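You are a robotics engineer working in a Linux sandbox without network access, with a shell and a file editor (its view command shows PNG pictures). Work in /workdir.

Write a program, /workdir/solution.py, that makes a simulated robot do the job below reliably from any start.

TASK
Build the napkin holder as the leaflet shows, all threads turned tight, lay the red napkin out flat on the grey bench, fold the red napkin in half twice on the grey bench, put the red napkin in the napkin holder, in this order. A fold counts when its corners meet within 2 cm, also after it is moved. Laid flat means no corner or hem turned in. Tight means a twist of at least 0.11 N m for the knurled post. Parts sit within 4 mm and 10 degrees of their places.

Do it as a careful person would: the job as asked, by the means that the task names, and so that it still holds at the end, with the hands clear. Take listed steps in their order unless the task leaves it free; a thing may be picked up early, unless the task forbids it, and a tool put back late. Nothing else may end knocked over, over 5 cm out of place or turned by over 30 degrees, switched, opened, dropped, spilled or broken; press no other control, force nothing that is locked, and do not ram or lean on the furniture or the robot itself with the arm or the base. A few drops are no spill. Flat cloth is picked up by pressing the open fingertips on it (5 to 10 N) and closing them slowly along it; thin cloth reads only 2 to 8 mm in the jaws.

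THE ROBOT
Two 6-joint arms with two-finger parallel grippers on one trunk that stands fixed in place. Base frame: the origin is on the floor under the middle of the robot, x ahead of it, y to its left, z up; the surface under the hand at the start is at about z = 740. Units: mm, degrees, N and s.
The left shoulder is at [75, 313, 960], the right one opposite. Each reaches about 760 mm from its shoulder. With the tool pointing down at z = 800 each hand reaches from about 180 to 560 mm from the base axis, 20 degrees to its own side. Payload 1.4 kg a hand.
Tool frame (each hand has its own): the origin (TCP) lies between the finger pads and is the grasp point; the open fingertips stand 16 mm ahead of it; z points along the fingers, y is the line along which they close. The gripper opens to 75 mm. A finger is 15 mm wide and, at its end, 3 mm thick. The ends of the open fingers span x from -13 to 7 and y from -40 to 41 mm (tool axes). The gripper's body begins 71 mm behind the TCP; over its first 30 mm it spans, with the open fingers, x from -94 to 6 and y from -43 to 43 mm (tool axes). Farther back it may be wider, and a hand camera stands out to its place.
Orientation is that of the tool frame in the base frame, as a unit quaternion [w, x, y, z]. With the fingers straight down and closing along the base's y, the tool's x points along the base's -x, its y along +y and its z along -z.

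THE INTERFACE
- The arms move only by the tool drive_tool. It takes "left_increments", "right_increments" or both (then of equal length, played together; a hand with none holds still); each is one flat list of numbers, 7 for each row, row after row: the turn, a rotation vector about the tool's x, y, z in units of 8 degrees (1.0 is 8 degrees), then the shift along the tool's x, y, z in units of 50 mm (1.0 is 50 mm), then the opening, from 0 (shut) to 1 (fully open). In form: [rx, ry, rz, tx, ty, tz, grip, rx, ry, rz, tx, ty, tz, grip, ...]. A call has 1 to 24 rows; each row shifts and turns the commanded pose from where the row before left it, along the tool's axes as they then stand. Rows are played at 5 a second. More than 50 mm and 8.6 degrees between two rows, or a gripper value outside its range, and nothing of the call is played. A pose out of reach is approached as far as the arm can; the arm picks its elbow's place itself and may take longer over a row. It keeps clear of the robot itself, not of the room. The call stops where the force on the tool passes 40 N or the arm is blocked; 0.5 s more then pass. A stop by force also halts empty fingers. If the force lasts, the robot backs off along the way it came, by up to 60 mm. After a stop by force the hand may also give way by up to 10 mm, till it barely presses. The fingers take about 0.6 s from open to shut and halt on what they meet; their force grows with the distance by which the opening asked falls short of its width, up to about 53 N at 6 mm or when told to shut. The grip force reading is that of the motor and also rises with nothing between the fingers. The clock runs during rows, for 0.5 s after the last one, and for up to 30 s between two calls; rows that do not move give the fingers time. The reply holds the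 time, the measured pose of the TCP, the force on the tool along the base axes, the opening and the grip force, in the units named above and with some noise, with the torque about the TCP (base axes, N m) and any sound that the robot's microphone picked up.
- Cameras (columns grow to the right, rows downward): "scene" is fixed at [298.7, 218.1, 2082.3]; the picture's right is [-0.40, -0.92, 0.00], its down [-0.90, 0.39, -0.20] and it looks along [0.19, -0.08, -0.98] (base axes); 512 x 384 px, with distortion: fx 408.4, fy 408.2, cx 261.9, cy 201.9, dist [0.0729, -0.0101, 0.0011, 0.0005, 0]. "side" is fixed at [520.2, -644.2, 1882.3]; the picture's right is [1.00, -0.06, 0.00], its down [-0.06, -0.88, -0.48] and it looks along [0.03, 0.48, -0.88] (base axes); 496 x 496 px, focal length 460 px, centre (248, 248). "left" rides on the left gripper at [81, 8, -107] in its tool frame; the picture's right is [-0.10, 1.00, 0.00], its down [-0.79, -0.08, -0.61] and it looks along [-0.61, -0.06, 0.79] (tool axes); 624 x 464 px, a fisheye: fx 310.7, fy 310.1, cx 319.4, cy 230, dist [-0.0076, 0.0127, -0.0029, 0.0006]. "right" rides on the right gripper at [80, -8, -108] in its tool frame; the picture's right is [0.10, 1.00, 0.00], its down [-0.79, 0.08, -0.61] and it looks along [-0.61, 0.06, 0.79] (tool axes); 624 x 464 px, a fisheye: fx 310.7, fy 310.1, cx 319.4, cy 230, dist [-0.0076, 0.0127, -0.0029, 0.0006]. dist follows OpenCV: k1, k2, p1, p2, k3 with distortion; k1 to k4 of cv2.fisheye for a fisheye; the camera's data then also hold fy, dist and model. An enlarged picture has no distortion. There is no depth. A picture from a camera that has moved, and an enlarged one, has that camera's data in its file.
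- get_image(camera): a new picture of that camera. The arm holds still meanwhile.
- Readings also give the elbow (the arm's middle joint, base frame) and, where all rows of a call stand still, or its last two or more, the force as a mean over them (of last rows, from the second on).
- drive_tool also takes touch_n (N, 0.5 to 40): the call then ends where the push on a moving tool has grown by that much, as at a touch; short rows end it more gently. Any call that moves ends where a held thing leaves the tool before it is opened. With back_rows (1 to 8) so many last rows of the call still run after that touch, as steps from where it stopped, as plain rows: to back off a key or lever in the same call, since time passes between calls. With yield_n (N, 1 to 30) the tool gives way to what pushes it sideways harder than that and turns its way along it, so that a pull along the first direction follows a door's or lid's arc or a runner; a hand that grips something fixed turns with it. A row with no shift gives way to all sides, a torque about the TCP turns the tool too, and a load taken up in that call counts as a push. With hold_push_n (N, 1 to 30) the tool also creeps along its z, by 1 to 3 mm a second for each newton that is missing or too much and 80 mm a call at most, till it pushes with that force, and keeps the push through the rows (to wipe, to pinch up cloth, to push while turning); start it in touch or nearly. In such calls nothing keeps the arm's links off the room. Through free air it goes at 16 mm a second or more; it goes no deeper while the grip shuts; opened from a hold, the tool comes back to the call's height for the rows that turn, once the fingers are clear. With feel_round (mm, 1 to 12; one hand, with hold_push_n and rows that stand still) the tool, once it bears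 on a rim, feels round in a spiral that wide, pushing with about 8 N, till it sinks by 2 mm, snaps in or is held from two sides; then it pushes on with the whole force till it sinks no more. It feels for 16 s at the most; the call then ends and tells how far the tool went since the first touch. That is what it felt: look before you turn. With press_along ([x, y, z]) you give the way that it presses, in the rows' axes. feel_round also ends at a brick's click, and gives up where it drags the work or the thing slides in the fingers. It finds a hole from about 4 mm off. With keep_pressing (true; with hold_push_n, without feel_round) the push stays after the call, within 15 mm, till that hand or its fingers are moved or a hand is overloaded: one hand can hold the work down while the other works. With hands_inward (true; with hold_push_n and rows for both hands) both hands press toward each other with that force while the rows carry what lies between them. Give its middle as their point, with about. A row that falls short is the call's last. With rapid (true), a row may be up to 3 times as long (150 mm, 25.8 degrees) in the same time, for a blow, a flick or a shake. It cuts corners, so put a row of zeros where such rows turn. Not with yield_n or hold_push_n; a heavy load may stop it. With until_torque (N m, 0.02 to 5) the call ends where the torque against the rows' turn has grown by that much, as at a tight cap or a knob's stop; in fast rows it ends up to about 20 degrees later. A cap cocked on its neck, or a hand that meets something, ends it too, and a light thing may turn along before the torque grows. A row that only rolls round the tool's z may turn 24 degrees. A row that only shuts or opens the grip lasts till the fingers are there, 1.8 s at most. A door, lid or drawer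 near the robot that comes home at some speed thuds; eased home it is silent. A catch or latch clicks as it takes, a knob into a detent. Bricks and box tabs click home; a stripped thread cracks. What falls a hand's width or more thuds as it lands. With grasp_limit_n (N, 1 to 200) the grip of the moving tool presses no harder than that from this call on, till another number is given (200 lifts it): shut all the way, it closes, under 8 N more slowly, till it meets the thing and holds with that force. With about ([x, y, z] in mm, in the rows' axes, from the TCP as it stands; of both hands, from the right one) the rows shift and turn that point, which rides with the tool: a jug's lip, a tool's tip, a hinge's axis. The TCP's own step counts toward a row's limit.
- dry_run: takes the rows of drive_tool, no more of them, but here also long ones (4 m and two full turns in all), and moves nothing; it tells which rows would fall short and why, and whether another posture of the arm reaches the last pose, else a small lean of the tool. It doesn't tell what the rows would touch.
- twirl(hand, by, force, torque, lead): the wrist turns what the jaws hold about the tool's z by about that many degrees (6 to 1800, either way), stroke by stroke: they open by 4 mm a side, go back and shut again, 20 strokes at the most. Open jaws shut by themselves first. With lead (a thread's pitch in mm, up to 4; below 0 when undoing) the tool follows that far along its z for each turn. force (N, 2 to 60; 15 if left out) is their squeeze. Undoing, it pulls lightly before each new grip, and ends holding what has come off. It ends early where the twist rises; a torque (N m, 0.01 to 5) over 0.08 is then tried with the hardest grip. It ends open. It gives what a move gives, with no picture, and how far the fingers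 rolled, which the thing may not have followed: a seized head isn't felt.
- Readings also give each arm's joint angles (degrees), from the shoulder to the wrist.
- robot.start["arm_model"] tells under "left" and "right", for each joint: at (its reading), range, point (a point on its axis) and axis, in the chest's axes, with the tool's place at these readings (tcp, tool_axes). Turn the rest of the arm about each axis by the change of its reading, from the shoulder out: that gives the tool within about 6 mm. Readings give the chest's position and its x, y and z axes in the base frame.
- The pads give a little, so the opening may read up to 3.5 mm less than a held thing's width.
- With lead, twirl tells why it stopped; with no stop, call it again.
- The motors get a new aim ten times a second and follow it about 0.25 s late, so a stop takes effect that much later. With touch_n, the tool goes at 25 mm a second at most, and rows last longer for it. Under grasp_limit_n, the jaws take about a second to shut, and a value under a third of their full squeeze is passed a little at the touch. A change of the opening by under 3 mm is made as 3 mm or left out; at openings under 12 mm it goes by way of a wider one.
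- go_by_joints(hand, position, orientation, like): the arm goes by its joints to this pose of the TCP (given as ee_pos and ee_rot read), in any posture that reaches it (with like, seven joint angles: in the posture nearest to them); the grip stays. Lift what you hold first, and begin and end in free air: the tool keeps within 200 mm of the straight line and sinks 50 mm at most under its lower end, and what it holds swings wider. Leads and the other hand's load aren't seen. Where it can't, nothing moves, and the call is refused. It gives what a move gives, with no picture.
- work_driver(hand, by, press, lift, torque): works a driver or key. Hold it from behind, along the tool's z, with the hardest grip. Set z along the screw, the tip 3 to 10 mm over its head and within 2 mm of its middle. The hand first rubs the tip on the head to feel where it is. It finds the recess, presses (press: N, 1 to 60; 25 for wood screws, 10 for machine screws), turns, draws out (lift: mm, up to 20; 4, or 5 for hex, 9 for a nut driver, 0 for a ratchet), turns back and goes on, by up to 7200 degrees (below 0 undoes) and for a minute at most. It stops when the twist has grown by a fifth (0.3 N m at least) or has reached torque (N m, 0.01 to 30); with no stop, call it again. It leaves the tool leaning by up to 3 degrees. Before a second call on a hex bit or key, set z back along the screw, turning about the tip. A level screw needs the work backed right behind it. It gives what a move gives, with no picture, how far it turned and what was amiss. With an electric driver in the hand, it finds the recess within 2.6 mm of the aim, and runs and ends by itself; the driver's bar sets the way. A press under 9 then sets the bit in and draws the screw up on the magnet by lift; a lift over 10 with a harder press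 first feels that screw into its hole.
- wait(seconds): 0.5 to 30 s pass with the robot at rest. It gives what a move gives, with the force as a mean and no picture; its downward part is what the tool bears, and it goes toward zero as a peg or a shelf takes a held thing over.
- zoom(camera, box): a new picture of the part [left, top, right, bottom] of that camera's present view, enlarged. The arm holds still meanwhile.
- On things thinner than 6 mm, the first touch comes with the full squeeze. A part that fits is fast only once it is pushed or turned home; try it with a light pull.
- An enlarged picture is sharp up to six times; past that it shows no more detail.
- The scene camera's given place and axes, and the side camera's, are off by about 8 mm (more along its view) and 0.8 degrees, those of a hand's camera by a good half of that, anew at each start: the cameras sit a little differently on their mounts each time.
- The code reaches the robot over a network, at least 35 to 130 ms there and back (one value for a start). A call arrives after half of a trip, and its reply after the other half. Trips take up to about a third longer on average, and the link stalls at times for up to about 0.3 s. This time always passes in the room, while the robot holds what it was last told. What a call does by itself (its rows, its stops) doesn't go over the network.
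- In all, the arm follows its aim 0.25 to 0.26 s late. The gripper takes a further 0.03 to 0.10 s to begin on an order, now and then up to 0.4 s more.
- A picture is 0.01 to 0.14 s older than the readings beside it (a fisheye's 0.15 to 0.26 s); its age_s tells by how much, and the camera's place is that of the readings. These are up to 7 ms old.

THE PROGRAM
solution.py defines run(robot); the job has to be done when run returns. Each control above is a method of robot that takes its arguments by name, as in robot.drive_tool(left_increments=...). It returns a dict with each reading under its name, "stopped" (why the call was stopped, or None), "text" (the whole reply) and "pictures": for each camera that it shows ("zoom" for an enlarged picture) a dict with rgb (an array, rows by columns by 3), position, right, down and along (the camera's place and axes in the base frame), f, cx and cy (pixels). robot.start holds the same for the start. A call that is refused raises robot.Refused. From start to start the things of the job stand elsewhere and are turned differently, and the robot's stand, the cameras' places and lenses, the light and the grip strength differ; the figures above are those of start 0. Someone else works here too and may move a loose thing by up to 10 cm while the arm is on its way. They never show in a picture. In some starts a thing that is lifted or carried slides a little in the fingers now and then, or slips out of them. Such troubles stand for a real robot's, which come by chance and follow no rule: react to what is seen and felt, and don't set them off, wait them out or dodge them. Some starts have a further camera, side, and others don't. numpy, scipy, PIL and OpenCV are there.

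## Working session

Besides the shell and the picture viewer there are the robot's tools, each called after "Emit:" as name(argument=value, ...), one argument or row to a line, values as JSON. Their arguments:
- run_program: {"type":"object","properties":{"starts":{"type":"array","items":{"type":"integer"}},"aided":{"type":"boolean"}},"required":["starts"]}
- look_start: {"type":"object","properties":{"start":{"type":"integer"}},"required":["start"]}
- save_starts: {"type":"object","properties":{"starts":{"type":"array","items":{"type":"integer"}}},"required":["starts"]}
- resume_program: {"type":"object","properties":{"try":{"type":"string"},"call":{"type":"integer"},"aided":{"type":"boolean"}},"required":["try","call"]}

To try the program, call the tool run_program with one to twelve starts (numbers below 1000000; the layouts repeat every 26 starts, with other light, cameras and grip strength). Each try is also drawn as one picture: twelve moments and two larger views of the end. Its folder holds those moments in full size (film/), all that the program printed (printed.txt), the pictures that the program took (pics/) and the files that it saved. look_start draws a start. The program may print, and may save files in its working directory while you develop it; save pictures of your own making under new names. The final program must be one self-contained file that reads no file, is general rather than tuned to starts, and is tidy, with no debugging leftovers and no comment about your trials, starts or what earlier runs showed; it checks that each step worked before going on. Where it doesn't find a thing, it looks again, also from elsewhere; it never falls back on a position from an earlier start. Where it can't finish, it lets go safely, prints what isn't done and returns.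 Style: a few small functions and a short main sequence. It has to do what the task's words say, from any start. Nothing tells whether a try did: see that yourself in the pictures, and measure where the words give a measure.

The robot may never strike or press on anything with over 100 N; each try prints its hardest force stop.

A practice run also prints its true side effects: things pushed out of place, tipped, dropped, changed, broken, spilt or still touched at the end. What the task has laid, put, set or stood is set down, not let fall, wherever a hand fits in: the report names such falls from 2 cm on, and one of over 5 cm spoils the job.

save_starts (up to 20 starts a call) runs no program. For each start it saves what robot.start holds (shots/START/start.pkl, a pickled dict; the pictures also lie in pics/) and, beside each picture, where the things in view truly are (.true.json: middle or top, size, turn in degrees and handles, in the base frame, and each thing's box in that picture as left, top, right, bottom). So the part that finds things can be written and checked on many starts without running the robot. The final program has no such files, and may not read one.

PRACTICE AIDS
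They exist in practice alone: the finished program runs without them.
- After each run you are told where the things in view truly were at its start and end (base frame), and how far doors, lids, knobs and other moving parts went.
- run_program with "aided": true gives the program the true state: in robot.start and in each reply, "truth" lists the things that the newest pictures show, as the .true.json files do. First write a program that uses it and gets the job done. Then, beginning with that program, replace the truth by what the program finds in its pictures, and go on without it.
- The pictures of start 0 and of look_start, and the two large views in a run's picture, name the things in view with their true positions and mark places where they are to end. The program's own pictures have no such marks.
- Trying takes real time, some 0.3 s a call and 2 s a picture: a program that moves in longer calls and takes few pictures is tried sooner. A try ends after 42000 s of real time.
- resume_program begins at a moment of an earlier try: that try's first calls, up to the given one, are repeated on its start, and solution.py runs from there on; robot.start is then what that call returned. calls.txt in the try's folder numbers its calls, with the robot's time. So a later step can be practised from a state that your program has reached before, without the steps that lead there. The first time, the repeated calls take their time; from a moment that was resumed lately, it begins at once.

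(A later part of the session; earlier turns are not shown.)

```bash
cd /workdir && ./py - <<'EOF'
from sub import sub
sub('h_handling.py', "FINGERTIPS))[2], -5, 3)", "FINGERTIPS))[2], -5, 5)")
T='tests/hooks.py'
sub(T, '''tell(f'BUG {e!r}'[:60]); t = _tm.time()
                    while _tm.time() - t < 900 and not hot(room.rig.robot): _tm.sleep(5)
''', '''tell(f'BUG {e!r}'[:60])
''')
sub(T, '''    def fold_and_stow(room):
        tell('FLAT'); o['fold_and_stow'](room); tell('DONE')
    def lower_hem(room, guess):
        try: return o['lower_hem'](room, guess)
        finally: z = room.rig.last_zoom; z.end = guess; z.grey = room.grey; keep(z, cur['c'].name + 'swing'); print('ST swing', state(room, guess))
''', '''    def fold_and_stow(room, flat):
        tell(f'FLAT{(_tm.time() - cur["t0"]) / 60:.0f}'); o['fold_and_stow'](room, flat); tell('DONE')
    def bare_brim(room, opened, margin):
        cur['brim'] = opened, margin
        try: o['bare_brim'](room, opened, margin)
        finally: del cur['brim']
    def plan_tweak(room, cloth, opened):
        return o['plan_tweak'](room, cloth, opened, *[(14, 44, 0), (28, 36, 1.5)][start_no() % 2])
''')
sub(T, '''pair_gaps(cloth.tc)[index] <= 30, name)''', '''pair_gaps(cloth.tc)[index] <= LIMITS[index], name)''')
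sub(T, '''kind = {HEM_PULL[0][0]: 'H', ROUGH_PULL[0][0]: 'r', LAP_PULL[0][0]: 'LAP', FOLD_PULL[0][0]: 'F2', STOW_PULL[0][0]: 'STOW'}[d.pull[0][0]] if hasattr(d, 'pull') else 's' if d.widest > d.span else 'T\'''',
 '''kind = {HEM_PULL[0][0]: 'H', ROUGH_PULL[0][0]: 'r', FOLD_PULL[0][0]: 'F', STOW_PULL[0][0]: 'STOW'}[d.pull[0][0]] if hasattr(d, 'pull') else 'w' if isinstance(d, Tweak) else 's' if d.widest > d.span else 'T\'''')
sub(T, "Drape.play, Slide.play = player(Drape.play), player(Slide.play)", "Drape.play, Slide.play, Tweak.play = player(Drape.play), player(Slide.play), player(Tweak.play)")
sub(T, "lower_hem=lower_hem,", "bare_brim=bare_brim, plan_tweak=plan_tweak,")
sub(T, "CAP = 5400", "CAP = 5100; LIMITS = {1: 30, -1: 45}")
sub(T, '''        if 'move' in cur: print('ST laid', state(room, getattr(cur['move'], 'end', cur['move'].stops[-1])))
''', '''        if 'move' in cur: print('ST laid', state(room, getattr(cur['move'], 'end', cur['move'].stops[-1])))
        if story and story[-1][0].isdigit(): return c
''')
sub(T, '''f'{c.open * 100:.0f}'))''', '''f'{c.open * 100:.0f}') + (f'b{wave_shift(c.margin(cur["brim"][0]) / cur["brim"][1]):.0f}' if 'brim' in cur else ''))''')
EOF
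cat dev/vc.py | head -20; grep -n "^def " dev/util.py; ./st.sh 141 | cut -c1-420
```

```text
import os
from util import *
def cl(run,name):
    v=kept(run,name); low,high=v.on_level(box((0,v.size[0]-1),(0,v.size[1]-1),(0,))[:,:2],742).min(0)[:2],v.on_level(box((0,v.size[0]-1),(0,v.size[1]-1),(0,))[:,:2],742).max(0)[:2]
    c=Cloth(Plan(v,742,np.maximum(low,(120,-800)),np.minimum(high,(900,600)),1.0),v.grey); c.tc=(np.array(v.truth[0]['own_corners'])+v.off)[:,:2] if v.truth else []; c.open=v.truth[0]['lies_open'] if v.truth else 0
    c.marks=getattr(v,'marks',[])
    return c
def drawcloth(c,extra=(),scale=1.0,pad=40):
    im=c.plan.rgb.copy(); P=lambda p: tuple(int(round(v)) for v in c.plan.cells(p)[::-1])
    for p in c.outline[::3]: im[P(p)[::-1]]=(255,255,0)
    for t in c.tips:
        cv2.circle(im,P(t.place),2,(0,0,255),-1)
        if t.true>0.05: cv2.putText(im,'%d'%(t.true*100),P(t.place-14*unit(t.ways.sum(0))+[4,-10]),0,.5,(0,0,160),2)
    for i,p in enumerate(extra): cv2.circle(im,P(p),4,(0,255,0),1); cv2.putText(im,str(i),P(p),0,.5,(0,255,255),1)
    for a,b in getattr(c,'marks',[]): cv2.line(im,P(a),P(b),(255,255,255),2)
    u=c.plan.cells(c.outline); a=np.maximum(u.min(0)-pad,0).astype(int); b=(u.max(0)+pad).astype(int)
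    return cv2.resize(im[a[0]:b[0],a[1]:b[1]],None,fx=scale,fy=scale,interpolation=cv2.INTER_CUBIC)
7:def loadpic(path):
9:def calls(run):
14:def save(p,rgb): Image.fromarray(rgb).save(p)
15:def shot(i): return pickle.load(open(f'/workdir/shots/{i}/start.pkl','rb'))
16:def truth(i): return json.load(open(f'/workdir/shots/{i}/pics/000_scene.true.json'))['things']
17:def readpose(r,h):
19:def draw(sights,scale=1,crop=False):
30:def handviews(run):
37:def sildist(solids,T,rays):
40:def refine_shape(P,sigma,groups,iters=3):
60:def kept(run,name):
62:def loadck(run,n):
67:def drawcloth(c,extra=(),scale=1.0,pad=40):
75:def ck(run,n):
11:43
26: drag BUILT15 1:23 r 2:36 r 3:40 r 4:46 r 5:78 H 6:92 s 7:96 s 8:97 r 9:80 r 10:74 r 11:65 r 12:68 H 13:97 FLAT 14:97 LAP 15:(22,26) T 16:(24,30) F2 17:(8,11) no [check_second_fold] 18:(8,11) r 19:32 r 20:33 r 21:30 r 22:31 r 23:56 r 24:56 r 25:66 r 26:73 r 27:72 H 28:99 s 29:98 s 30:99 H 31:97 s 32:99 s 33:100 H 34:99 s 35:99 s 36:99 r 37:75 r 38:75 H STOPPED END | 94min
27: [a post is nowhere to be seen] [a post is nowhere to be seen] drag [the left hand missed a post] [the left hand is blocked] [the left hand is blocked] [the left hand is blocked] [the left hand is blocked] [the left hand is blocked] [the left hand is blocked] [the left hand is blocked] [the left hand is blocked] [the left hand is blocked] [the left hand is blocked] [the left hand is blocked] END | 14min
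28: drag [a post slipped out of the le] [a rail does not snap in] BUILT19 1:26 r 2:74 H 3:97 FLAT 4:97 LAP 5:(18,24) T 6:(23,27) F2 7:28 no [check_second_fold] 8:28 r 9:22 r 10:37 H 11:75 s 12:74 s 13:78 r 14:28 r 15:29 r 16:29 r 17:24 r 18:34 r 19:32 r 20:56 r 21:31 r 22:31 r 23:37 r 24:29 r 25:43 r 26:63 H 27:86 s 28:83 s 29:86 r 30:65 r 31:60 r STOPPED END | 91min
29: drag [a rail has shifted in the ri] [a rail does not come up as i] [the left hand missed a rail] BUILT18 1:24 r 2:70 H 3:92 s 4:95 s 5:96 H 6:92 s 7:94 s 8:93 r 9:75 H 10:96 s 11:99 FLAT 12:99 LAP 13:(6,21) no T 14:(10,22) no F2 15:24 no [check_second_fold] 16:24 r 17:21 r 18:20 r 19:33 H 20:37 r 21:67 H 22:88 s 23:90 s 24:92 r 25:80 H 26:78 s 27:83 s 28:86 H 29:73 s 30:77 s 31:81 r 32:59 H 33:88 s 34:94 s 35:94 
30: drag BUILT14 1:27 r 2:48 r 3:66 H 4:86 s 5:84 s 6:89 H 7:89 s 8:86 s 9:88 H 10:88 s 11:87 s 12:89 r 13:73 H 14:92 s 15:92 s 16:92 H 17:90 s 18:91 s 19:92 r 20:78 H 21:84 s 22:82 s 23:97 FLAT 24:97 LAP 25:(7,13) no T 26:(9,16) no F2 27:<52> [check_second_fold] 28:<52> r 29:(9,9) r 30:23 r 31:21 r 32:26 r 33:32 r 34:20 r 35:32 r 36:38 r 37:58 r 38:39 r 39:50 r 40:68 r 41:68 r STOPPED END | 93min
31: drag BUILT14 1:26 r 2:80 r 3:48 r 4:45 r 5:76 H 6:93 s 7:94 s 8:94 H 9:94 s 10:95 s 11:98 FLAT 12:98 LAP 13:(21,35) [check_first_fold] 14:(21,35) H 15:96 FLAT 16:96 LAP 17:(28,42) [check_first_fold] 18:(28,42) H 19:96 s 20:98 FLAT 21:98 LAP 22:(26,40) [check_first_fold] 23:(26,40) H 24:49 r 25:80 r 26:56 r 27:68 r 28:76 r 29:48 r 30:53 r 31:63 H 32:99 FLAT 33:99 LAP 34:(25,26) T 35:(26,29) F2 [a pinch did not tak
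32: drag [a rail slipped out of the le] [a name plate does not go int] [a name plate does not go int] [a name plate does not go int] [the right hand does not see ] BUILT25 1:27 r 2:73 H 3:86 s 4:85 s 5:94 r 6:74 r 7:82 r 8:81 H 9:87 s 10:91 s 11:99 r 12:74 r 13:75 H 14:88 s 15:100 FLAT 16:100 LAP 17:(18,26) T 18:(18,38) [check_first_fold] 19:(18,38) r 20:75 r 21:75 H 22:84 s 23:96 s 24:97 r 25:75 r 26:76 H 27:95 FLAT
33: drag [a rail has shifted in the ri] [a rail does not snap in] BUILT21 1:26 r 2:63 H 3:90 s 4:96 s 5:97 r 6:68 r 7:55 r 8:67 H 9:91 s 10:92 s 11:91 r 12:74 H 13:87 s 14:92 s 15:95 r [a pinch did not take] 16:99 H 17:90 s 18:98 s 19:98 r 20:70 H 21:98 FLAT 22:98 LAP 23:(24,26) T 24:(24,27) F2 25:(2,12) no [check_second_fold] 26:(2,12) r 27:24 r 28:21 r 29:35 r 30:27 r 31:30 r 32:52 H 33:82 s 34:87 s 35:87 r 36:65 H
35: BUILT13 1:30 r 2:24 r 3:24 r 4:27 r 5:52 r 6:82 H 7:96 s 8:97 s 9:97 r 10:77 H 11:95 s 12:96 FLAT 13:96 LAP 14:53 [check_first_fold] 15:53 H 16:50 r 17:81 H 18:98 s 19:98 s 20:98 H 21:96 FLAT 22:96 LAP 23:(15,24) T 24:(24,24) F2 25:(7,28) no [check_second_fold] 26:(7,28) r 27:34 H 28:84 s 29:86 s 30:85 r 31:52 r 32:47 r 33:71 H 34:95 s 35:95 s 36:95 H 37:98 FLAT 38:98 LAP 39:(9,21) no T 40:(13,23) F2 41:(24,33) n
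37: drag BUILT13 1:27 r 2:61 H 3:97 FLAT 4:97 LAP 5:(7,20) no T 6:45 [check_first_fold] 7:45 H 8:52 r 9:68 H 10:97 FLAT 11:97 LAP 12:(19,20) no T 13:(29,31) [check_first_fold] 14:(29,31) r 15:42 r 16:38 r 17:75 r 18:70 r 19:80 r 20:76 H 21:97 s 22:98 s 23:99 r 24:82 r 25:67 r 26:77 r 27:79 r 28:70 r 29:66 r 30:77 r 31:76 r 32:63 H 33:94 s 34:97 FLAT 35:97 LAP 36:47 no [check_first_fold] 37:47 r 38:37 r 39:35 r 40:72 
39: drag [the left hand missed a post] [the left hand missed a post] [the left hand missed a post] BUILT16 1:28 r 2:59 r 3:85 r 4:79 r 5:79 H 6:98 FLAT 7:98 LAP 8:(24,27) T 9:(26,27) F2 10:(5,40) no [check_second_fold] 11:(5,40) r 12:19 r 13:18 r 14:37 r 15:53 r 16:59 r 17:68 r 18:76 H 19:97 s 20:99 s 21:98 H 22:93 s 23:98 s 24:98 H 25:97 FLAT 26:97 LAP 27:(15,26) T 28:(24,26) F2 29:(10,33) no [check_second_fold] 30:
42: drag BUILT14 1:32 r 2:34 r 3:36 r 4:22 r 5:24 r 6:28 r 7:28 r 8:24 r 9:25 r 10:63 H 11:96 s 12:96 FLAT 13:96 LAP 14:(20,26) T 15:(21,27) F2 16:31 no [check_second_fold] 17:31 r 18:20 r 19:23 r 20:23 r 21:23 r 22:26 r 23:65 r 24:73 H 25:94 s 26:98 s 27:99 H 28:91 s 29:91 s 30:95 r 31:74 r 32:75 H 33:89 s 34:91 s 35:94 r 36:73 r 37:74 H 38:92 s 39:92 s STOPPED END | 90min
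```

```bash
cd /workdir && python3 build.py && cat > dev/fake.py <<'EOF'
# a robot that goes where it is told: smoke tests of the handling code on kept pictures
import lib, time, sys, re
from vc import *
from sync import step
class Fake:
    Refused=KeyError
    def __init__(s,room,widths=(2.5,)):
        s.room=room; s.cmd={h.name:h.command.copy() for h in room.rig.hands}; s.w={h.name:h.width for h in room.rig.hands}; s.start=shot(3); s.widths=itertools.cycle(widths); s.n=0
        for h in room.rig.hands: h.squeeze=0
    def reply(s):
        r={'stopped':None,'text':'','time':0}
        for h,T in s.cmd.items():
            x,y,z,w=Rotation.from_matrix(T[:3,:3]).as_quat(); r.update({h+'_ee_pos':at(T),h+'_ee_rot':[w,x,y,z],h+'_grip_width':s.w[h],h+'_grasp_force':50,h+'_wrist_force':[0,0,0]})
        return r
    def drive_tool(s,**k):
        s.n+=1
        for h in s.cmd:
            rows=np.reshape(k.get(h+'_increments',[]),(-1,7)); m=3 if k.get('rapid') else 1
            assert len(rows)<=24 and all(norm(r[:3])*8<8.6*m and norm(r[3:6])<m for r in rows)
            for row in rows: s.cmd[h]=step(s.cmd[h],row); s.w[h]=row[6]*75 or (s.w[h] if s.w[h]<9 else next(s.widths))
        return s.reply()
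    def wait(s,**k): return s.reply()
    def get_image(s,camera): return s.start
def setup(run,n,widths=(2.5,)):
    room=ck(run,n); room.rig.robot=Fake(room,widths)
    for p in room.parts: p.kind={'post':POST,'rail':RAIL}.get(p.kind.name,PLATE); p.balls=p.kind.balls
    lib.lies_still=lambda *a: True; lib.checkpoint=lambda *a: None; lib.relocate_boards=lambda *a: None
    return room
def feed(pics):
    it=iter(pics)
    def find(room):
        park(room,*room.rig.hands); run,name=next(it); c=cl(run,name); print('LOOK',name,c.open,round(c.share,2),round(time.process_time())); return c
    lib.find_napkin=find
def built(run): return int(re.search(r'checkpoint built: call (\d+)',open(f'/workdir/runs/{run}/log.txt').read())[1])
EOF
cd dev && ls ../runs/144_start3/*.pk ../runs/152_start3/*.pk && ../py - <<'EOF' 2>&1 | grep -v "   seen\|   hold" | tail -70
from fake import *
room=setup('152_start3',167,(2.5,2.5,0.,2.5,8.,2.5,2.5,2.5,2.5,2.5,2.5,2.5))
lib.off_middle=lambda *a: 1.0
A,B='144_start3','152_start3'
feed([(A,'flat'),(A,'flat'),(A,'f1'),(A,'f1'),(B,'w'),(B,'w'),(B,'t'),(B,'f2'),(B,'s')])
lib.move_holder=lambda room,*a: setattr(room,'holder',flat_pose(468,-250,17))
try: fold_and_stow(room,spread(room,False))
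except Failed as e: print('Failed',e)
run='141_start26'; room=setup(run,built(run)); room.heap=[]
op=Slide.play
def sp(s,c): print('  slide',round(s.span),round(s.widest),[g[1].press for g in s.grips.values()]); op(s,c)
Slide.play=sp
dp=Drape.play
def dpl(s,c): print('  drape','H' if s.pull is HEM_PULL else 'r',round(s.span),round(s.cost)); dp(s,c)
Drape.play=dpl
feed([(run,'n%02d'%i) for i in (1,5,6,7,8,8,8,8,13)]); lib.print=lambda *a:None
print(spread(room,False))
EOF
```

```text
../runs/144_start3/f1.pk
../runs/144_start3/flat.pk
../runs/144_start3/w.pk
../runs/152_start3/f2.pk
../runs/152_start3/s.pk
../runs/152_start3/t.pk
../runs/152_start3/w.pk
LOOK flat 0.99 1.0 1
LOOK flat 0.99 1.0 2
   pinched left tilt 0.0 width 2.5 miss 1.0
   pinched right tilt 0.0 width 2.5 miss 1.0
   down [2.5, 2.5]
Traceback (most recent call last):
  File "<stdin>", line 7, in <module>
  File "/workdir/dev/lib.py", line 2887, in fold_and_stow
    bare_brim(room, opened, flat.margin(fold.start[:2, 0]))
                            ^^^^^^^^^^^
AttributeError: 'NoneType' object has no attribute 'margin'
```

```bash
cd /workdir && sed -i 's/^    persist(room, "lay the napkin out flat"/    return persist(room, "lay the napkin out flat"/' src/i_napkin.py && python3 build.py && cd dev && cat > smoke.py <<'EOF'
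from fake import *
room=setup('152_start3',167,(2.5,2.5,0.,2.5,8.,2.5,2.5,2.5,2.5,2.5,2.5,2.5))
lib.off_middle=lambda *a: 1.0
A,B='144_start3','152_start3'
feed([(A,'flat'),(A,'flat'),(A,'f1'),(A,'f1'),(B,'w'),(B,'w'),(B,'t'),(B,'f2'),(B,'s')])
lib.move_holder=lambda room,*a: setattr(room,'holder',flat_pose(468,-250,17))
try: fold_and_stow(room,spread(room,False))
except Failed as e: print('Failed',e)
run='141_start26'; room=setup(run,built(run)); room.heap=[]
op=Slide.play
def sp(s,c): print('  slide',round(s.span),round(s.widest),[g[1].press for g in s.grips.values()]); op(s,c)
Slide.play=sp
dp=Drape.play
def dpl(s,c): print('  drape','H' if s.pull is HEM_PULL else 'r',round(s.span),round(s.cost)); dp(s,c)
Drape.play=dpl
feed([(run,'n%02d'%i) for i in (1,5,6,7,8,8,8,8,13)]); lib.print=lambda *a:None
print(spread(room,False))
EOF
../py smoke.py 2>&1 | grep -v "   seen\|   hold" | tail -70
```

```text
LOOK flat 0.99 1.0 1
LOOK flat 0.99 1.0 2
   pinched left tilt 0.0 width 2.5 miss 1.0
   pinched right tilt 0.0 width 2.5 miss 1.0
   down [2.5, 2.5]
LOOK f1 0.51 0.51 3
   brim -0.3
LOOK f1 0.51 0.51 3
   pinched left tilt 0.0 width 0.0
   pinched left tilt 3.0 width 2.5
LOOK w 0.5 0.5 3
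   brim 13.7
LOOK w 0.5 0.5 3
   turn 100 [440.   0. 742.] inf 15.579678118521489
   turn 100 [440.  30. 742.] inf 15.579678118521489
   turn -100 [440.   0. 742.] inf 10.293885601577912
   turn -100 [440.  30. 742.] inf 10.293885601577912
   turn 112 [440.   0. 742.] 27.399099055436928 15.996344785188212
   turn 112 [440.  30. 742.] 26.0570636208901 15.996344785188212
   turn -112 [440.   0. 742.] 24.621788822144982 10.293885601577912
   turn -112 [440.  30. 742.] 25.20455837468602 10.293885601577912
   lags [array([ 16., -17.,   0.]), array([18., 17.,  0.])]
LOOK t 0.51 0.5 21
   pinched left tilt -0.6 width 2.5 miss 1.0
   pinched right tilt -0.6 width 2.5 miss 1.0
   down [2.5, 2.5]
LOOK f2 0.26 0.25 22
   floors dict_values([np.float64(-5.0), np.float64(-5.0)]) [array([-7.26,  3.03, -7.31]), array([ -5.27,  -5.07, -10.11])]
   scooped None [2.5, 2.5]
   down [2.5, 2.5]
LOOK s 0.26 0.26 25
Failed the napkin hangs out of the holder
LOOK n01 0.23 0.22 25
  drape r 223 57
LOOK n05 0.78 0.78 29
  drape H 348 9
LOOK n06 0.92 0.93 32
  slide 324 345 [6, 6]
LOOK n07 0.96 0.98 33
  slide 461 504 [np.float64(9.0), np.float64(4.5)]
LOOK n08 0.97 0.98 34
  slide 461 504 [np.float64(9.0), np.float64(4.5)]
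LOOK n08 0.97 0.98 34
  slide 304 345 [6, 6]
LOOK n08 0.97 0.98 35
  drape r 357 56
LOOK n08 0.97 0.98 44
  slide 304 345 [6, 6]
LOOK n13 0.97 0.99 45
<lib.Cloth object at 0x7f089485a690>
```

```bash
cd /workdir && grep "turn" runs/152_start3/log.txt; grep -h "   turn" runs/141_start{26,28,29,30}/log.txt | head -24 | cut -c1-70
```

```text
   turn 100 [440.   0. 742.] inf 15.579678118521489
   turn 100 [440.  30. 742.] inf 15.579678118521489
   turn -100 [440.   0. 742.] inf 10.293885601577912
   turn -100 [440.  30. 742.] inf 10.293885601577912
   turn 112 [440.   0. 742.] 27.39909905543689 15.996344785188212
   turn 112 [440.  30. 742.] 26.057063620890062 15.996344785188212
   turn -112 [440.   0. 742.] 24.626043192287216 10.293885601577912
   turn -112 [440.  30. 742.] 25.208802827625725 10.293885601577912
   turn -100 [470.  10. 742.] 13.21918129627785 15.035569416710892
   turn -100 [470.  30. 742.] 12.807963612708829 15.035569416710892
   turn -112 [470.  30. 742.] 13.849630279375496 16.851110800205344
   turn -112 [470.  30. 742.] 13.849630279375496 16.851110800205344
   turn -100 [440.   0. 742.] 10.094181296277851 13.81366965491079
   turn -100 [440.  30. 742.] 9.052514629611185 13.81366965491079
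   turn -112 [440.   0. 742.] 12.807963612708832 13.81366965491079
   turn -112 [440.  30. 742.] 10.724630279375496 13.81366965491079
   turn 100 [440.   0. 742.] 11.11782514807068 15.897243074713732
   turn 100 [440.  30. 742.] 12.159491814737347 11.98994885734206
   turn -100 [440.   0. 742.] 12.15949181473734 11.564139687069318
   turn -100 [440.  30. 742.] 10.724630279375493 11.564139687069318
   turn 112 [440.   0. 742.] 13.849630279375496 11.98994885734206
   turn 112 [440.  30. 742.] 14.891296946042164 11.98994885734206
   turn -112 [440.   0. 742.] 13.849630279375493 11.564139687069375
   turn -112 [440.  30. 742.] 12.807963612708825 11.564139687069375
   turn -100 [400.   0. 742.] 10.055110750132886 9.043885601577912
   turn -100 [400.  40. 742.] 10.055110750132886 9.043885601577912
   turn -112 [400.   0. 742.] 11.7272263998972 9.043885601577912
   turn -112 [400.  30. 742.] 11.096777416799553 9.043885601577912
```

```bash
cd /workdir && ./py - <<'EOF'
from sub import sub
sub('i_napkin.py', '''    for by, aside in itertools.product((100, -100, 112, -112), (5, 35)):
''', '''    x, y = np.clip((65, 85) + 15 * room.whims(2), (20, 55), (70, 130))
    for by, aside in itertools.product((-100, -112, 100, 112), (5, 35)):
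''')
sub('i_napkin.py', "(np.sign(by) * 65, 85, 0)", "(np.sign(by) * x, y, 0)")
sub('i_napkin.py', "if fold.cost < best[0]:", "if fold.cost + 6 < best[0]:")
EOF
ls hot.py stop 2>/dev/null; python3 build.py tests/hooks.py tests/full0.py; df -h /workdir | tail -1; du -sh runs
```

```text
/dev/vda        252G   15G   67G  18% /
13G	runs
```

Emit:
run_program(
  starts=[34,36,38,40,41,43,45,46,47,48,49,50],
  aided=true,
)

```text
start 34: the program ran to its end; ended at 1550 s after 1076 calls; force stops 0; side effects: none; picture: runs/154_start34/film.png
truly, at the start (base frame, mm): napkin holder middle [523.0, -342.0, 752.0], turned 75.0 degrees; name plate middle [291.0, 477.0, 769.0], turned -104.0 degrees; wire rail middle [477.0, 466.0, 778.0], turned -104.0 degrees; knurled post middle [356.0, 544.0, 756.0], turned 10.0 degrees; wire rail middle [460.0, 398.0, 778.0], turned -104.0 degrees; knurled post middle [406.0, 316.0, 751.0], turned 87.0 degrees; red napkin middle [411.0, 100.0, 759.0], its own corners [[458.0, 125.0, 741.0], [488.0, 13.0, 741.0], [351.0, 32.0, 741.0], [333.0, 243.0, 741.0]], 23% lying open; grey bench top [598.0, 30.0, 740.0], turned -90.0 degrees; napkin holder top [523.0, -342.0, 752.0], turned 75.0 degrees; rail board middle [415.0, 446.0, 755.0], turned -104.0 degrees
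truly, at the end (base frame, mm): napkin holder middle [484.0, -315.0, 752.0], turned 62.0 degrees; name plate middle [599.0, -375.0, 772.0], turned 63.0 degrees; wire rail middle [423.0, -429.0, 782.0], turned 62.0 degrees; knurled post middle [397.0, -201.0, 780.0], turned -69.0 degrees; wire rail middle [545.0, -200.0, 782.0], turned -118.0 degrees; knurled post middle [341.0, -307.0, 780.0], turned -99.0 degrees; red napkin middle [405.0, 78.0, 745.0], its own corners [[575.0, 67.0, 742.0], [578.0, 66.0, 741.0], [342.0, 245.0, 741.0], [341.0, 240.0, 742.0]], 41% lying open; grey bench top [598.0, 30.0, 740.0], turned -90.0 degrees; napkin holder top [484.0, -315.0, 752.0], turned 62.0 degrees; rail board middle [413.0, 429.0, 755.0], turned -96.0 degrees
drag [no free way for the left han] [no free way for the left han] BUILT23 1:23 r 2:40 r 3:74 H 4:97 s 5:99 FLAT34 6:99 F 7:(1,8)b3 w* 9:(2,8)b5 w* 11:(3,8)b7 T 13:(2,8) no F [a pinch did not take] 14:(7,11) no F [a pinch did not take] STOPPED END | 85min

start 36: the program ran to its end; ended at 2123 s after 1465 calls; force stops 1, the hardest at 62 N; side effects: none; picture: runs/154_start36/film.png
truly, at the start (base frame, mm): napkin holder middle [385.0, -357.0, 752.0], turned -92.0 degrees; name plate middle [312.0, 307.0, 769.0], turned -79.0 degrees; wire rail middle [485.0, 377.0, 778.0], turned -79.0 degrees; knurled post middle [399.0, 236.0, 757.0], turned -136.0 degrees; wire rail middle [499.0, 308.0, 778.0], turned -79.0 degrees; knurled post middle [513.0, 241.0, 751.0], turned -82.0 degrees; red napkin middle [450.0, -8.0, 758.0], its own corners [[498.0, 38.0, 740.0], [540.0, -72.0, 742.0], [405.0, -80.0, 741.0], [360.0, 121.0, 741.0]], 28% lying open; grey bench top [598.0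, -70.0, 740.0], turned -90.0 degrees; napkin holder top [385.0, -357.0, 752.0], turned -92.0 degrees; rail board middle [438.0, 332.0, 755.0], turned -79.0 degrees
truly, at the end (base frame, mm): napkin holder middle [386.0, -357.0, 752.0], turned -92.0 degrees; name plate middle [256.0, -353.0, 772.0], turned -92.0 degrees; wire rail middle [390.0, -227.0, 782.0], turned 88.0 degrees; knurled post middle [518.0, -302.0, 780.0], turned 1.0 degrees; wire rail middle [381.0, -487.0, 782.0], turned -92.0 degrees; knurled post middle [513.0, -422.0, 780.0], turned -8.0 degrees; red napkin middle [385.0, 14.0, 742.0], its own corners [[469.0, 199.0, 744.0], [470.0, -170.0, 743.0], [468.0, -174.0, 742.0], [468.0, 192.0, 743.0]], 48% lying open; grey bench top [598.0, -70.0, 740.0], turned -90.0 degrees; napkin holder top [386.0, -357.0, 752.0], turned -92.0 degrees; rail board middle [433.0, 328.0, 755.0], turned -78.0 degrees
[a rail does not snap in] [a rail has shifted in the ri] [a rail does not come up as i] [a rail does not snap in] [a rail has shifted in the ri] BUILT32 1:29 r 2:59 r 3:61 r 4:61 r 5:67 r 6:74 H 7:95 s 8:97 FLAT61 9:97 F 10:42b-19 no [check_first_fold] 12:42 r 13:44 H 14:80 s 15:93 s 16:95 FLAT81 17:95 F 18:(5,7)b0 w* STOPPED END | 85min

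start 38: the program ran to its end; ended at 1224 s after 789 calls; force stops 0; side effects: none; picture: runs/154_start38/film.png
truly, at the start (base frame, mm): napkin holder middle [445.0, -282.0, 752.0], turned 172.0 degrees; name plate middle [314.0, 375.0, 769.0], turned -80.0 degrees; wire rail middle [488.0, 443.0, 778.0], turned -80.0 degrees; knurled post middle [474.0, 325.0, 757.0], turned -40.0 degrees; wire rail middle [501.0, 374.0, 778.0], turned -80.0 degrees; knurled post middle [360.0, 364.0, 760.0], turned -10.0 degrees; red napkin middle [422.0, 35.0, 756.0], its own corners [[463.0, 67.0, 741.0], [518.0, -34.0, 741.0], [389.0, -40.0, 741.0], [320.0, 163.0, 741.0]], 34% lying open; grey bench top [598.0, -20.0, 740.0], turned -90.0 degrees; napkin holder top [445.0, -282.0, 752.0], turned 172.0 degrees; rail board middle [440.0, 399.0, 755.0], turned -80.0 degrees
truly, at the end (base frame, mm): napkin holder middle [436.0, -296.0, 752.0], turned 177.0 degrees; name plate middle [444.0, -166.0, 772.0], turned -3.0 degrees; wire rail middle [566.0, -303.0, 782.0], turned 177.0 degrees; knurled post middle [489.0, -429.0, 780.0], turned -115.0 degrees; wire rail middle [307.0, -288.0, 781.0], turned -3.0 degrees; knurled post middle [369.0, -422.0, 780.0], turned -89.0 degrees; red napkin middle [440.0, -309.0, 755.0], its own corners [[549.0, -235.0, 757.0], [549.0, -235.0, 754.0], [548.0, -249.0, 753.0], [536.0, -244.0, 753.0]], 26% lying open; grey bench top [598.0, -20.0, 740.0], turned -90.0 degrees; napkin holder top [436.0, -296.0, 752.0], turned 177.0 degrees; rail board middle [437.0, 397.0, 755.0], turned -79.0 degrees
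drag BUILT19 1:34 r 2:54 H 3:90 s 4:90 s 5:91 s 6:97 FLAT30 7:97 F 8:(3,5)b1 w* 10:(3,6)b5 w* 12:(4,9)b12 T [the left hand is blocked] 14:(5,10) F 15:<22> no STOW 16:<16> no DONE END | 46min

start 40: the program ran to its end; ended at 922 s after 775 calls; force stops 0; side effects: none; picture: runs/154_start40/film.png
truly, at the start (base frame, mm): napkin holder middle [437.0, -298.0, 752.0], turned -122.0 degrees; name plate middle [284.0, 411.0, 769.0], turned -92.0 degrees; wire rail middle [468.0, 439.0, 778.0], turned -92.0 degrees; knurled post middle [289.0, 495.0, 757.0], turned 114.0 degrees; wire rail middle [466.0, 369.0, 778.0], turned -92.0 degrees; knurled post middle [457.0, 323.0, 757.0], turned -28.0 degrees; red napkin middle [434.0, 101.0, 759.0], its own corners [[484.0, 131.0, 740.0], [519.0, 39.0, 755.0], [391.0, 11.0, 741.0], [346.0, 251.0, 741.0]], 30% lying open; grey bench top [598.0, 30.0, 740.0], turned -90.0 degrees; napkin holder top [437.0, -298.0, 752.0], turned -122.0 degrees; rail board middle [412.0, 406.0, 755.0], turned -92.0 degrees
truly, at the end (base frame, mm): napkin holder middle [369.0, -299.0, 752.0], turned -121.0 degrees; name plate middle [284.0, 411.0, 769.0], turned -92.0 degrees; wire rail middle [468.0, 439.0, 778.0], turned -92.0 degrees; knurled post middle [450.0, -417.0, 780.0], turned 5.0 degrees; wire rail middle [466.0, 369.0, 778.0], turned -92.0 degrees; knurled post middle [512.0, -313.0, 780.0], turned 30.0 degrees; red napkin middle [434.0, 101.0, 759.0], its own corners [[484.0, 131.0, 740.0], [519.0, 39.0, 755.0], [391.0, 11.0, 741.0], [346.0, 251.0, 741.0]], 30% lying open; grey bench top [598.0, 30.0, 740.0], turned -90.0 degrees; napkin holder top [369.0, -299.0, 752.0], turned -121.0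 degrees; rail board middle [412.0, 406.0, 755.0], turned -92.0 degrees
drag [a rail is not where it was] [no hand can get at a rail] [a rail is not where it was] [a rail is not where it was] [a rail is not where it was] [a rail is not where it was] [a rail is not where it was] [a rail is not where it was] [a rail is not where it was] [a rail is not where it was] [a rail is not where it was] END | 25min

start 41: the program ran to its end; ended at 2202 s after 1534 calls; force stops 0; side effects: none; picture: runs/154_start41/film.png
truly, at the start (base frame, mm): napkin holder middle [527.0, -359.0, 752.0], turned 10.0 degrees; name plate middle [333.0, 286.0, 769.0], turned -87.0 degrees; wire rail middle [514.0, 330.0, 778.0], turned -87.0 degrees; knurled post middle [370.0, 302.0, 760.0], turned -138.0 degrees; wire rail middle [517.0, 260.0, 778.0], turned -87.0 degrees; knurled post middle [531.0, 365.0, 760.0], turned 108.0 degrees; red napkin middle [469.0, 54.0, 759.0], its own corners [[535.0, 93.0, 744.0], [538.0, -31.0, 751.0], [440.0, -50.0, 741.0], [378.0, 185.0, 741.0]], 27% lying open; grey bench top [648.0, -70.0, 740.0], turned -90.0 degrees; napkin holder top [527.0, -359.0, 752.0], turned 10.0 degrees; rail board middle [461.0, 292.0, 755.0], turned -87.0 degrees
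truly, at the end (base frame, mm): napkin holder middle [459.0, -406.0, 752.0], turned 10.0 degrees; name plate middle [482.0, -534.0, 772.0], turned -170.0 degrees; wire rail middle [331.0, -429.0, 782.0], turned -170.0 degrees; knurled post middle [377.0, -289.0, 780.0], turned -144.0 degrees; wire rail middle [587.0, -383.0, 782.0], turned 10.0 degrees; knurled post middle [495.0, -267.0, 780.0], turned -85.0 degrees; red napkin middle [456.0, -11.0, 742.0], its own corners [[630.0, -198.0, 741.0], [627.0, 159.0, 741.0], [278.0, 178.0, 741.0], [335.0, -173.0, 741.0]], 94% lying open; grey bench top [648.0, -70.0, 740.0], turned -90.0 degrees; napkin holder top [459.0, -406.0, 752.0], turned 10.0 degrees; rail board middle [458.0, 288.0, 755.0], turned -86.0 degrees
drag [a rail has shifted in the ri] BUILT26 1:27 r 2:33 r 3:36 r 4:65 r 5:67 H 6:90 s 7:94 s 8:97 s 9:97 s 10:97 H 11:87 s 12:92 s 13:91 s 14:95 s 15:95 H 16:93 s 17:97 s 18:95 s 19:95 s 20:97 r 21:74 r 22:81 H 23:95 s 24:96 s 25:89 s 26:94 s 27:95 H 28:91 s 29:90 s 30:94 s 31:92 H STOPPED END | 88min

start 43: the program ran to its end; ended at 1768 s after 1136 calls; force stops 2, the hardest at 57 N; side effects: none; picture: runs/154_start43/film.png
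truly, at the start (base frame, mm): napkin holder middle [461.0, -195.0, 752.0], turned 15.0 degrees; name plate middle [250.0, 475.0, 769.0], turned -92.0 degrees; wire rail middle [434.0, 505.0, 778.0], turned -92.0 degrees; knurled post middle [270.0, 379.0, 754.0], turned 39.0 degrees; wire rail middle [432.0, 435.0, 778.0], turned -92.0 degrees; knurled post middle [377.0, 469.0, 760.0], turned -175.0 degrees; red napkin middle [386.0, 178.0, 758.0], its own corners [[421.0, 222.0, 740.0], [493.0, 129.0, 742.0], [401.0, 69.0, 741.0], [250.0, 282.0, 741.0]], 29% lying open; grey bench top [598.0, 80.0, 740.0], turned -90.0 degrees; napkin holder top [461.0, -195.0, 752.0], turned 15.0 degrees; rail board middle [378.0, 471.0, 755.0], turned -92.0 degrees
truly, at the end (base frame, mm): napkin holder middle [429.0, -222.0, 752.0], turned 17.0 degrees; name plate middle [467.0, -346.0, 772.0], turned 17.0 degrees; wire rail middle [305.0, -261.0, 781.0], turned -163.0 degrees; knurled post middle [447.0, -80.0, 780.0], turned -179.0 degrees; wire rail middle [553.0, -183.0, 782.0], turned 17.0 degrees; knurled post middle [333.0, -116.0, 780.0], turned -22.0 degrees; red napkin middle [468.0, 208.0, 749.0], its own corners [[340.0, 57.0, 741.0], [556.0, 107.0, 741.0], [517.0, 121.0, 741.0], [343.0, 275.0, 765.0]], 43% lying open; grey bench top [598.0, 80.0, 740.0], turned -90.0 degrees; napkin holder top [429.0, -222.0, 752.0], turned 17.0 degrees; teal t-shirt middle [832.0, 250.0, 781.0], its own corners (two of the hem, then the upper outer ends) [[788.0, 114.0, 742.0], [813.0, 250.0, 741.0], [909.0, 164.0, 743.0], [753.0, 180.0, 741.0]], the middle of its top edge [841.0, 389.0, 749.0], 13% lying open; rail board middle [389.0, 448.0, 755.0], turned -83.0 degrees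; leaflet middle [827.0, -177.0, 873.0], turned -90.0 degrees
drag [a rail does not come up as i] BUILT21 1:29 r 2:40 r 3:39 r 4:76 H 5:89 s 6:96 FLAT37 7:96 F 8:(5,10)b-1 w* 10:(6,9)b6 w* 12:(3,21)b21 T 14:(3,17) F 15:<28> STOW 16:26 no 17:26 r 18:44 r 19:40 r 20:37 r 21:37 r STOPPED END | 88min

start 45: the program ran to its end; ended at 379 s after 341 calls; force stops 0; side effects: none; picture: runs/154_start45/film.png
truly, at the start (base frame, mm): napkin holder middle [399.0, -265.0, 752.0], turned 2.0 degrees; name plate middle [217.0, 411.0, 769.0], turned -84.0 degrees; wire rail middle [395.0, 465.0, 778.0], turned -84.0 degrees; knurled post middle [298.0, 352.0, 760.0], turned -40.0 degrees; wire rail middle [403.0, 395.0, 778.0], turned -84.0 degrees; knurled post middle [180.0, 363.0, 751.0], turned 176.0 degrees; red napkin middle [383.0, 66.0, 758.0], its own corners [[417.0, 91.0, 741.0], [483.0, 8.0, 751.0], [388.0, -43.0, 741.0], [258.0, 171.0, 741.0]], 26% lying open; grey bench top [548.0, 30.0, 740.0], turned -90.0 degrees; napkin holder top [399.0, -265.0, 752.0], turned 2.0 degrees; rail board middle [344.0, 424.0, 755.0], turned -84.0 degrees
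truly, at the end (base frame, mm): napkin holder middle [399.0, -265.0, 752.0], turned 2.0 degrees; name plate middle [217.0, 411.0, 769.0], turned -84.0 degrees; wire rail middle [395.0, 465.0, 778.0], turned -84.0 degrees; knurled post middle [298.0, 352.0, 760.0], turned -40.0 degrees; wire rail middle [403.0, 395.0, 778.0], turned -84.0 degrees; knurled post middle [180.0, 363.0, 751.0], turned 176.0 degrees; red napkin middle [383.0, 66.0, 758.0], its own corners [[417.0, 91.0, 741.0], [483.0, 8.0, 751.0], [388.0, -43.0, 741.0], [258.0, 171.0, 741.0]], 26% lying open; grey bench top [548.0, 30.0, 740.0], turned -90.0 degrees; napkin holder top [399.0, -265.0, 752.0], turned 2.0 degrees; rail board middle [344.0, 424.0, 755.0], turned -84.0 degrees
[a post is nowhere to be seen] [a post is nowhere to be seen] [a post is nowhere to be seen] [a post is nowhere to be seen] END | 10min

start 46: the program ran to its end; ended at 1733 s after 1067 calls; force stops 0; side effects: none; picture: runs/154_start46/film.png
truly, at the start (base frame, mm): napkin holder middle [451.0, -466.0, 752.0], turned -122.0 degrees; name plate middle [275.0, 363.0, 769.0], turned -108.0 degrees; wire rail middle [460.0, 340.0, 778.0], turned -108.0 degrees; knurled post middle [276.0, 273.0, 757.0], turned -168.0 degrees; wire rail middle [438.0, 273.0, 778.0], turned -108.0 degrees; knurled post middle [346.0, 338.0, 760.0], turned -74.0 degrees; red napkin middle [431.0, -68.0, 760.0], its own corners [[463.0, -26.0, 740.0], [546.0, -103.0, 748.0], [434.0, -144.0, 741.0], [282.0, 14.0, 741.0]], 29% lying open; grey bench top [598.0, -70.0, 740.0], turned -90.0 degrees; napkin holder top [451.0, -466.0, 752.0], turned -122.0 degrees; rail board middle [397.0, 324.0, 755.0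], turned -108.0 degrees
truly, at the end (base frame, mm): napkin holder middle [338.0, -456.0, 752.0], turned -98.0 degrees; name plate middle [209.0, -438.0, 772.0], turned -98.0 degrees; wire rail middle [356.0, -327.0, 782.0], turned 82.0 degrees; knurled post middle [475.0, -415.0, 780.0], turned -52.0 degrees; wire rail middle [320.0, -585.0, 782.0], turned -98.0 degrees; knurled post middle [459.0, -534.0, 780.0], turned -34.0 degrees; red napkin middle [575.0, -41.0, 757.0], its own corners [[567.0, -183.0, 741.0], [596.0, 96.0, 743.0], [661.0, -68.0, 741.0], [614.0, -166.0, 741.0]], 21% lying open; grey bench top [598.0, -70.0, 740.0], turned -90.0 degrees; napkin holder top [338.0, -456.0, 752.0], turned -98.0 degrees; teal t-shirt middle [832.0, 100.0, 781.0], its own corners (two of the hem, then the upper outer ends) [[788.0, -36.0, 742.0], [813.0, 100.0, 741.0], [909.0, 14.0, 743.0], [753.0, 30.0, 741.0]], the middle of its top edge [841.0, 239.0, 749.0], 13% lying open; rail board middle [400.0, 304.0, 755.0], turned -101.0 degrees; leaflet middle [823.0, -390.0, 873.0], turned -93.0 degrees
drag [a rail does not come up as i] [a rail does not come up as i] BUILT22 1:29 r 2:40 r 3:48 r 4:74 r 5:73 H 6:95 s 7:98 FLAT50 8:98 F 9:(5,14)b1 w* 11:(5,14)b1 w* 13:(5,13)b0 w* 15:(5,18)b11 T 17:(4,18) F 18:(7,38) no [check_second_fold] 19:(7,38) r 20:(12,30) r 21:15 r STOPPED END | 88min

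start 47: the program ran to its end; ended at 1536 s after 1010 calls; force stops 5, the hardest at 45 N; side effects: none; picture: runs/154_start47/film.png
truly, at the start (base frame, mm): napkin holder middle [452.0, -365.0, 752.0], turned -25.0 degrees; name plate middle [220.0, 283.0, 769.0], turned -82.0 degrees; wire rail middle [396.0, 342.0, 778.0], turned -82.0 degrees; knurled post middle [342.0, 221.0, 757.0], turned -28.0 degrees; wire rail middle [406.0, 273.0, 778.0], turned -82.0 degrees; knurled post middle [401.0, 136.0, 751.0], turned -104.0 degrees; red napkin middle [457.0, -10.0, 757.0], its own corners [[494.0, 35.0, 741.0], [542.0, -74.0, 744.0], [451.0, -112.0, 741.0], [341.0, 107.0, 741.0]], 30% lying open; grey bench top [548.0, -70.0, 740.0], turned -90.0 degrees; napkin holder top [452.0, -365.0, 752.0], turned -25.0 degrees; rail board middle [347.0, 300.0, 755.0], turned -82.0 degrees
truly, at the end (base frame, mm): napkin holder middle [493.0, -268.0, 752.0], turned 0.0 degrees; name plate middle [493.0, -398.0, 772.0], turned 179.0 degrees; wire rail middle [241.0, -346.0, 743.0], turned -174.0 degrees; knurled post middle [434.0, -137.0, 780.0], turned -81.0 degrees; wire rail middle [623.0, -268.0, 781.0], turned 180.0 degrees; knurled post middle [554.0, -138.0, 780.0], turned -130.0 degrees; red napkin middle [499.0, -273.0, 757.0], its own corners [[600.0, -184.0, 753.0], [580.0, -190.0, 753.0], [565.0, -185.0, 753.0], [597.0, -182.0, 755.0]], 26% lying open; grey bench top [548.0, -70.0, 740.0], turned -90.0 degrees; napkin holder top [493.0, -268.0, 752.0], turned 0.0 degrees; rail board middle [344.0, 300.0, 755.0], turned -82.0 degrees
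drag BUILT17 1:30 r 2:36 r 3:59 r 4:67 r 5:74 H 6:39 r 7:67 H 8:92 s 9:90 s 10:93 s 11:97 FLAT54 12:97 F 13:(2,4)b1 w* 15:(4,8)b15 T 17:(4,8) F 18:<17> drag [the hands cannot bring the n] 19:<17> drag STOW 20:<35> DONE END | 73min

start 48: the program ran to its end; ended at 1488 s after 968 calls; force stops 0; side effects: none; picture: runs/154_start48/film.png
truly, at the start (base frame, mm): napkin holder middle [478.0, -291.0, 752.0], turned -147.0 degrees; name plate middle [372.0, 369.0, 769.0], turned -83.0 degrees; wire rail middle [550.0, 426.0, 778.0], turned -83.0 degrees; knurled post middle [367.0, 436.0, 760.0], turned -142.0 degrees; wire rail middle [558.0, 356.0, 778.0], turned -83.0 degrees; knurled post middle [434.0, 427.0, 760.0], turned 92.0 degrees; red napkin middle [513.0, 63.0, 757.0], its own corners [[544.0, 105.0, 741.0], [617.0, 36.0, 755.0], [494.0, -29.0, 741.0], [369.0, 146.0, 741.0]], 30% lying open; grey bench top [648.0, 30.0, 740.0], turned -90.0 degrees; napkin holder top [478.0, -291.0, 752.0], turned -147.0 degrees; rail board middle [500.0, 384.0, 755.0], turned -83.0 degrees
truly, at the end (base frame, mm): napkin holder middle [476.0, -253.0, 752.0], turned 173.0 degrees; name plate middle [493.0, -124.0, 772.0], turned -7.0 degrees; wire rail middle [605.0, -270.0, 782.0], turned -8.0 degrees; knurled post middle [399.0, -374.0, 780.0], turned -91.0 degrees; wire rail middle [347.0, -237.0, 781.0], turned -7.0 degrees; knurled post middle [518.0, -390.0, 780.0], turned -119.0 degrees; red napkin middle [479.0, -255.0, 759.0], its own corners [[565.0, -184.0, 753.0], [594.0, -189.0, 753.0], [596.0, -205.0, 755.0], [578.0, -202.0, 757.0]], 26% lying open; grey bench top [648.0, 30.0, 740.0], turned -90.0 degrees;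 napkin holder top [476.0, -253.0, 752.0], turned 173.0 degrees; rail board middle [498.0, 382.0, 755.0], turned -83.0 degrees
drag BUILT19 1:30 H 2:93 s 3:94 s 4:89 s 5:96 s 6:96 r 7:78 H 8:98 FLAT37 9:98 F 10:(6,8)b0 w* 12:(8,8)b4 w* 14:(8,17)b11 T 16:(9,17) F 17:<30> drag STOW 18:<37> DONE END | 77min

start 49: the program ran to its end; ended at 1662 s after 1075 calls; force stops 0; side effects: none; picture: runs/154_start49/film.png
truly, at the start (base frame, mm): napkin holder middle [394.0, -268.0, 752.0], turned -168.0 degrees; name plate middle [244.0, 373.0, 769.0], turned -84.0 degrees; wire rail middle [423.0, 426.0, 778.0], turned -84.0 degrees; knurled post middle [326.0, 377.0, 760.0], turned -78.0 degrees; wire rail middle [430.0, 356.0, 778.0], turned -84.0 degrees; knurled post middle [230.0, 454.0, 757.0], turned 128.0 degrees; red napkin middle [323.0, 105.0, 760.0], its own corners [[373.0, 138.0, 741.0], [409.0, 62.0, 755.0], [295.0, 9.0, 741.0], [220.0, 231.0, 741.0]], 26% lying open; grey bench top [548.0, 30.0, 740.0], turned -90.0 degrees; napkin holder top [394.0, -268.0, 752.0], turned -168.0 degrees; rail board middle [372.0, 386.0, 755.0], turned -84.0 degrees
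truly, at the end (base frame, mm): napkin holder middle [371.0, -315.0, 752.0], turned -177.0 degrees; name plate middle [362.0, -185.0, 772.0], turned 3.0 degrees; wire rail middle [500.0, -307.0, 782.0], turned 3.0 degrees; knurled post middle [438.0, -441.0, 780.0], turned -84.0 degrees; wire rail middle [241.0, -322.0, 782.0], turned 3.0 degrees; knurled post middle [318.0, -448.0, 780.0], turned -5.0 degrees; red napkin middle [285.0, 38.0, 746.0], its own corners [[384.0, -134.0, 749.0], [358.0, -145.0, 741.0], [343.0, 228.0, 741.0], [365.0, 212.0, 751.0]], 38% lying open; grey bench top [548.0, 30.0, 740.0], turned -90.0 degrees; napkin holder top [371.0, -315.0, 752.0], turned -177.0 degrees; rail board middle [371.0, 384.0, 755.0], turned -84.0 degrees
drag BUILT19 1:26 r 2:42 r 3:27 r 4:23 r 5:22 r 6:20 r 7:26 r 8:47 r 9:61 r 10:65 H 11:95 s 12:93 s 13:96 FLAT78 14:96 F 15:(13,17)b0 w* 17:(13,17)b3 w* 19:(13,17)b4 w* 21:(13,17)b4 w* 23:(13,17)b3 H STOPPED END | 90min

start 50: the program ran to its end; ended at 1864 s after 1261 calls; force stops 0; side effects: none; picture: runs/154_start50/film.png
truly, at the start (base frame, mm): napkin holder middle [486.0, -257.0, 752.0], turned -97.0 degrees; name plate middle [358.0, 464.0, 769.0], turned -79.0 degrees; wire rail middle [531.0, 533.0, 778.0], turned -79.0 degrees; knurled post middle [359.0, 379.0, 757.0], turned -148.0 degrees; wire rail middle [544.0, 464.0, 778.0], turned -79.0 degrees; knurled post middle [506.0, 401.0, 755.0], turned 0.0 degrees; red napkin middle [453.0, 189.0, 762.0], its own corners [[496.0, 220.0, 740.0], [535.0, 120.0, 741.0], [419.0, 118.0, 746.0], [359.0, 324.0, 741.0]], 22% lying open; grey bench top [648.0, 80.0, 740.0], turned -90.0 degrees; napkin holder top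 [486.0, -257.0, 752.0], turned -97.0 degrees; rail board middle [483.0, 488.0, 755.0], turned -79.0 degrees
truly, at the end (base frame, mm): napkin holder middle [383.0, -354.0, 752.0], turned -91.0 degrees; name plate middle [253.0, -351.0, 772.0], turned -91.0 degrees; wire rail middle [386.0, -224.0, 782.0], turned -91.0 degrees; knurled post middle [515.0, -297.0, 780.0], turned -105.0 degrees; wire rail middle [380.0, -484.0, 782.0], turned 89.0 degrees; knurled post middle [512.0, -417.0, 780.0], turned -155.0 degrees; red napkin middle [579.0, 18.0, 755.0], its own corners [[575.0, 56.0, 741.0], [590.0, -119.0, 747.0], [560.0, -164.0, 746.0], [581.0, 77.0, 744.0]], 19% lying open; grey bench top [648.0, 80.0, 740.0], turned -90.0 degrees; napkin holder top [383.0, -354.0, 752.0], turned -91.0 degrees; teal t-shirt middle [882.0, 250.0, 781.0], its own corners (two of the hem, then the upper outer ends) [[838.0, 114.0, 742.0], [863.0, 250.0, 741.0], [959.0, 164.0, 743.0], [803.0, 180.0, 741.0]], the middle of its top edge [891.0, 389.0, 749.0], 13% lying open; leaflet middle [873.0, -260.0, 873.0], turned -80.0 degrees; rail board middle [478.0, 483.0, 755.0], turned -80.0 degrees
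drag [a rail does not snap in] [a rail has shifted in the ri] BUILT27 1:31 r 2:49 H 3:87 s 4:84 s 5:95 s 6:99 FLAT36 7:99 F 8:(1,8)b2 w* 10:(1,7)b4 w* 12:(1,7)b7 T 14:(2,8) F [a pinch did not take] 15:(4,22) no F 16:28 no [check_second_fold] 17:28 r [a pinch did not take] 18:27 r 19:23 r 20:19 r STOPPED END | 88min
```

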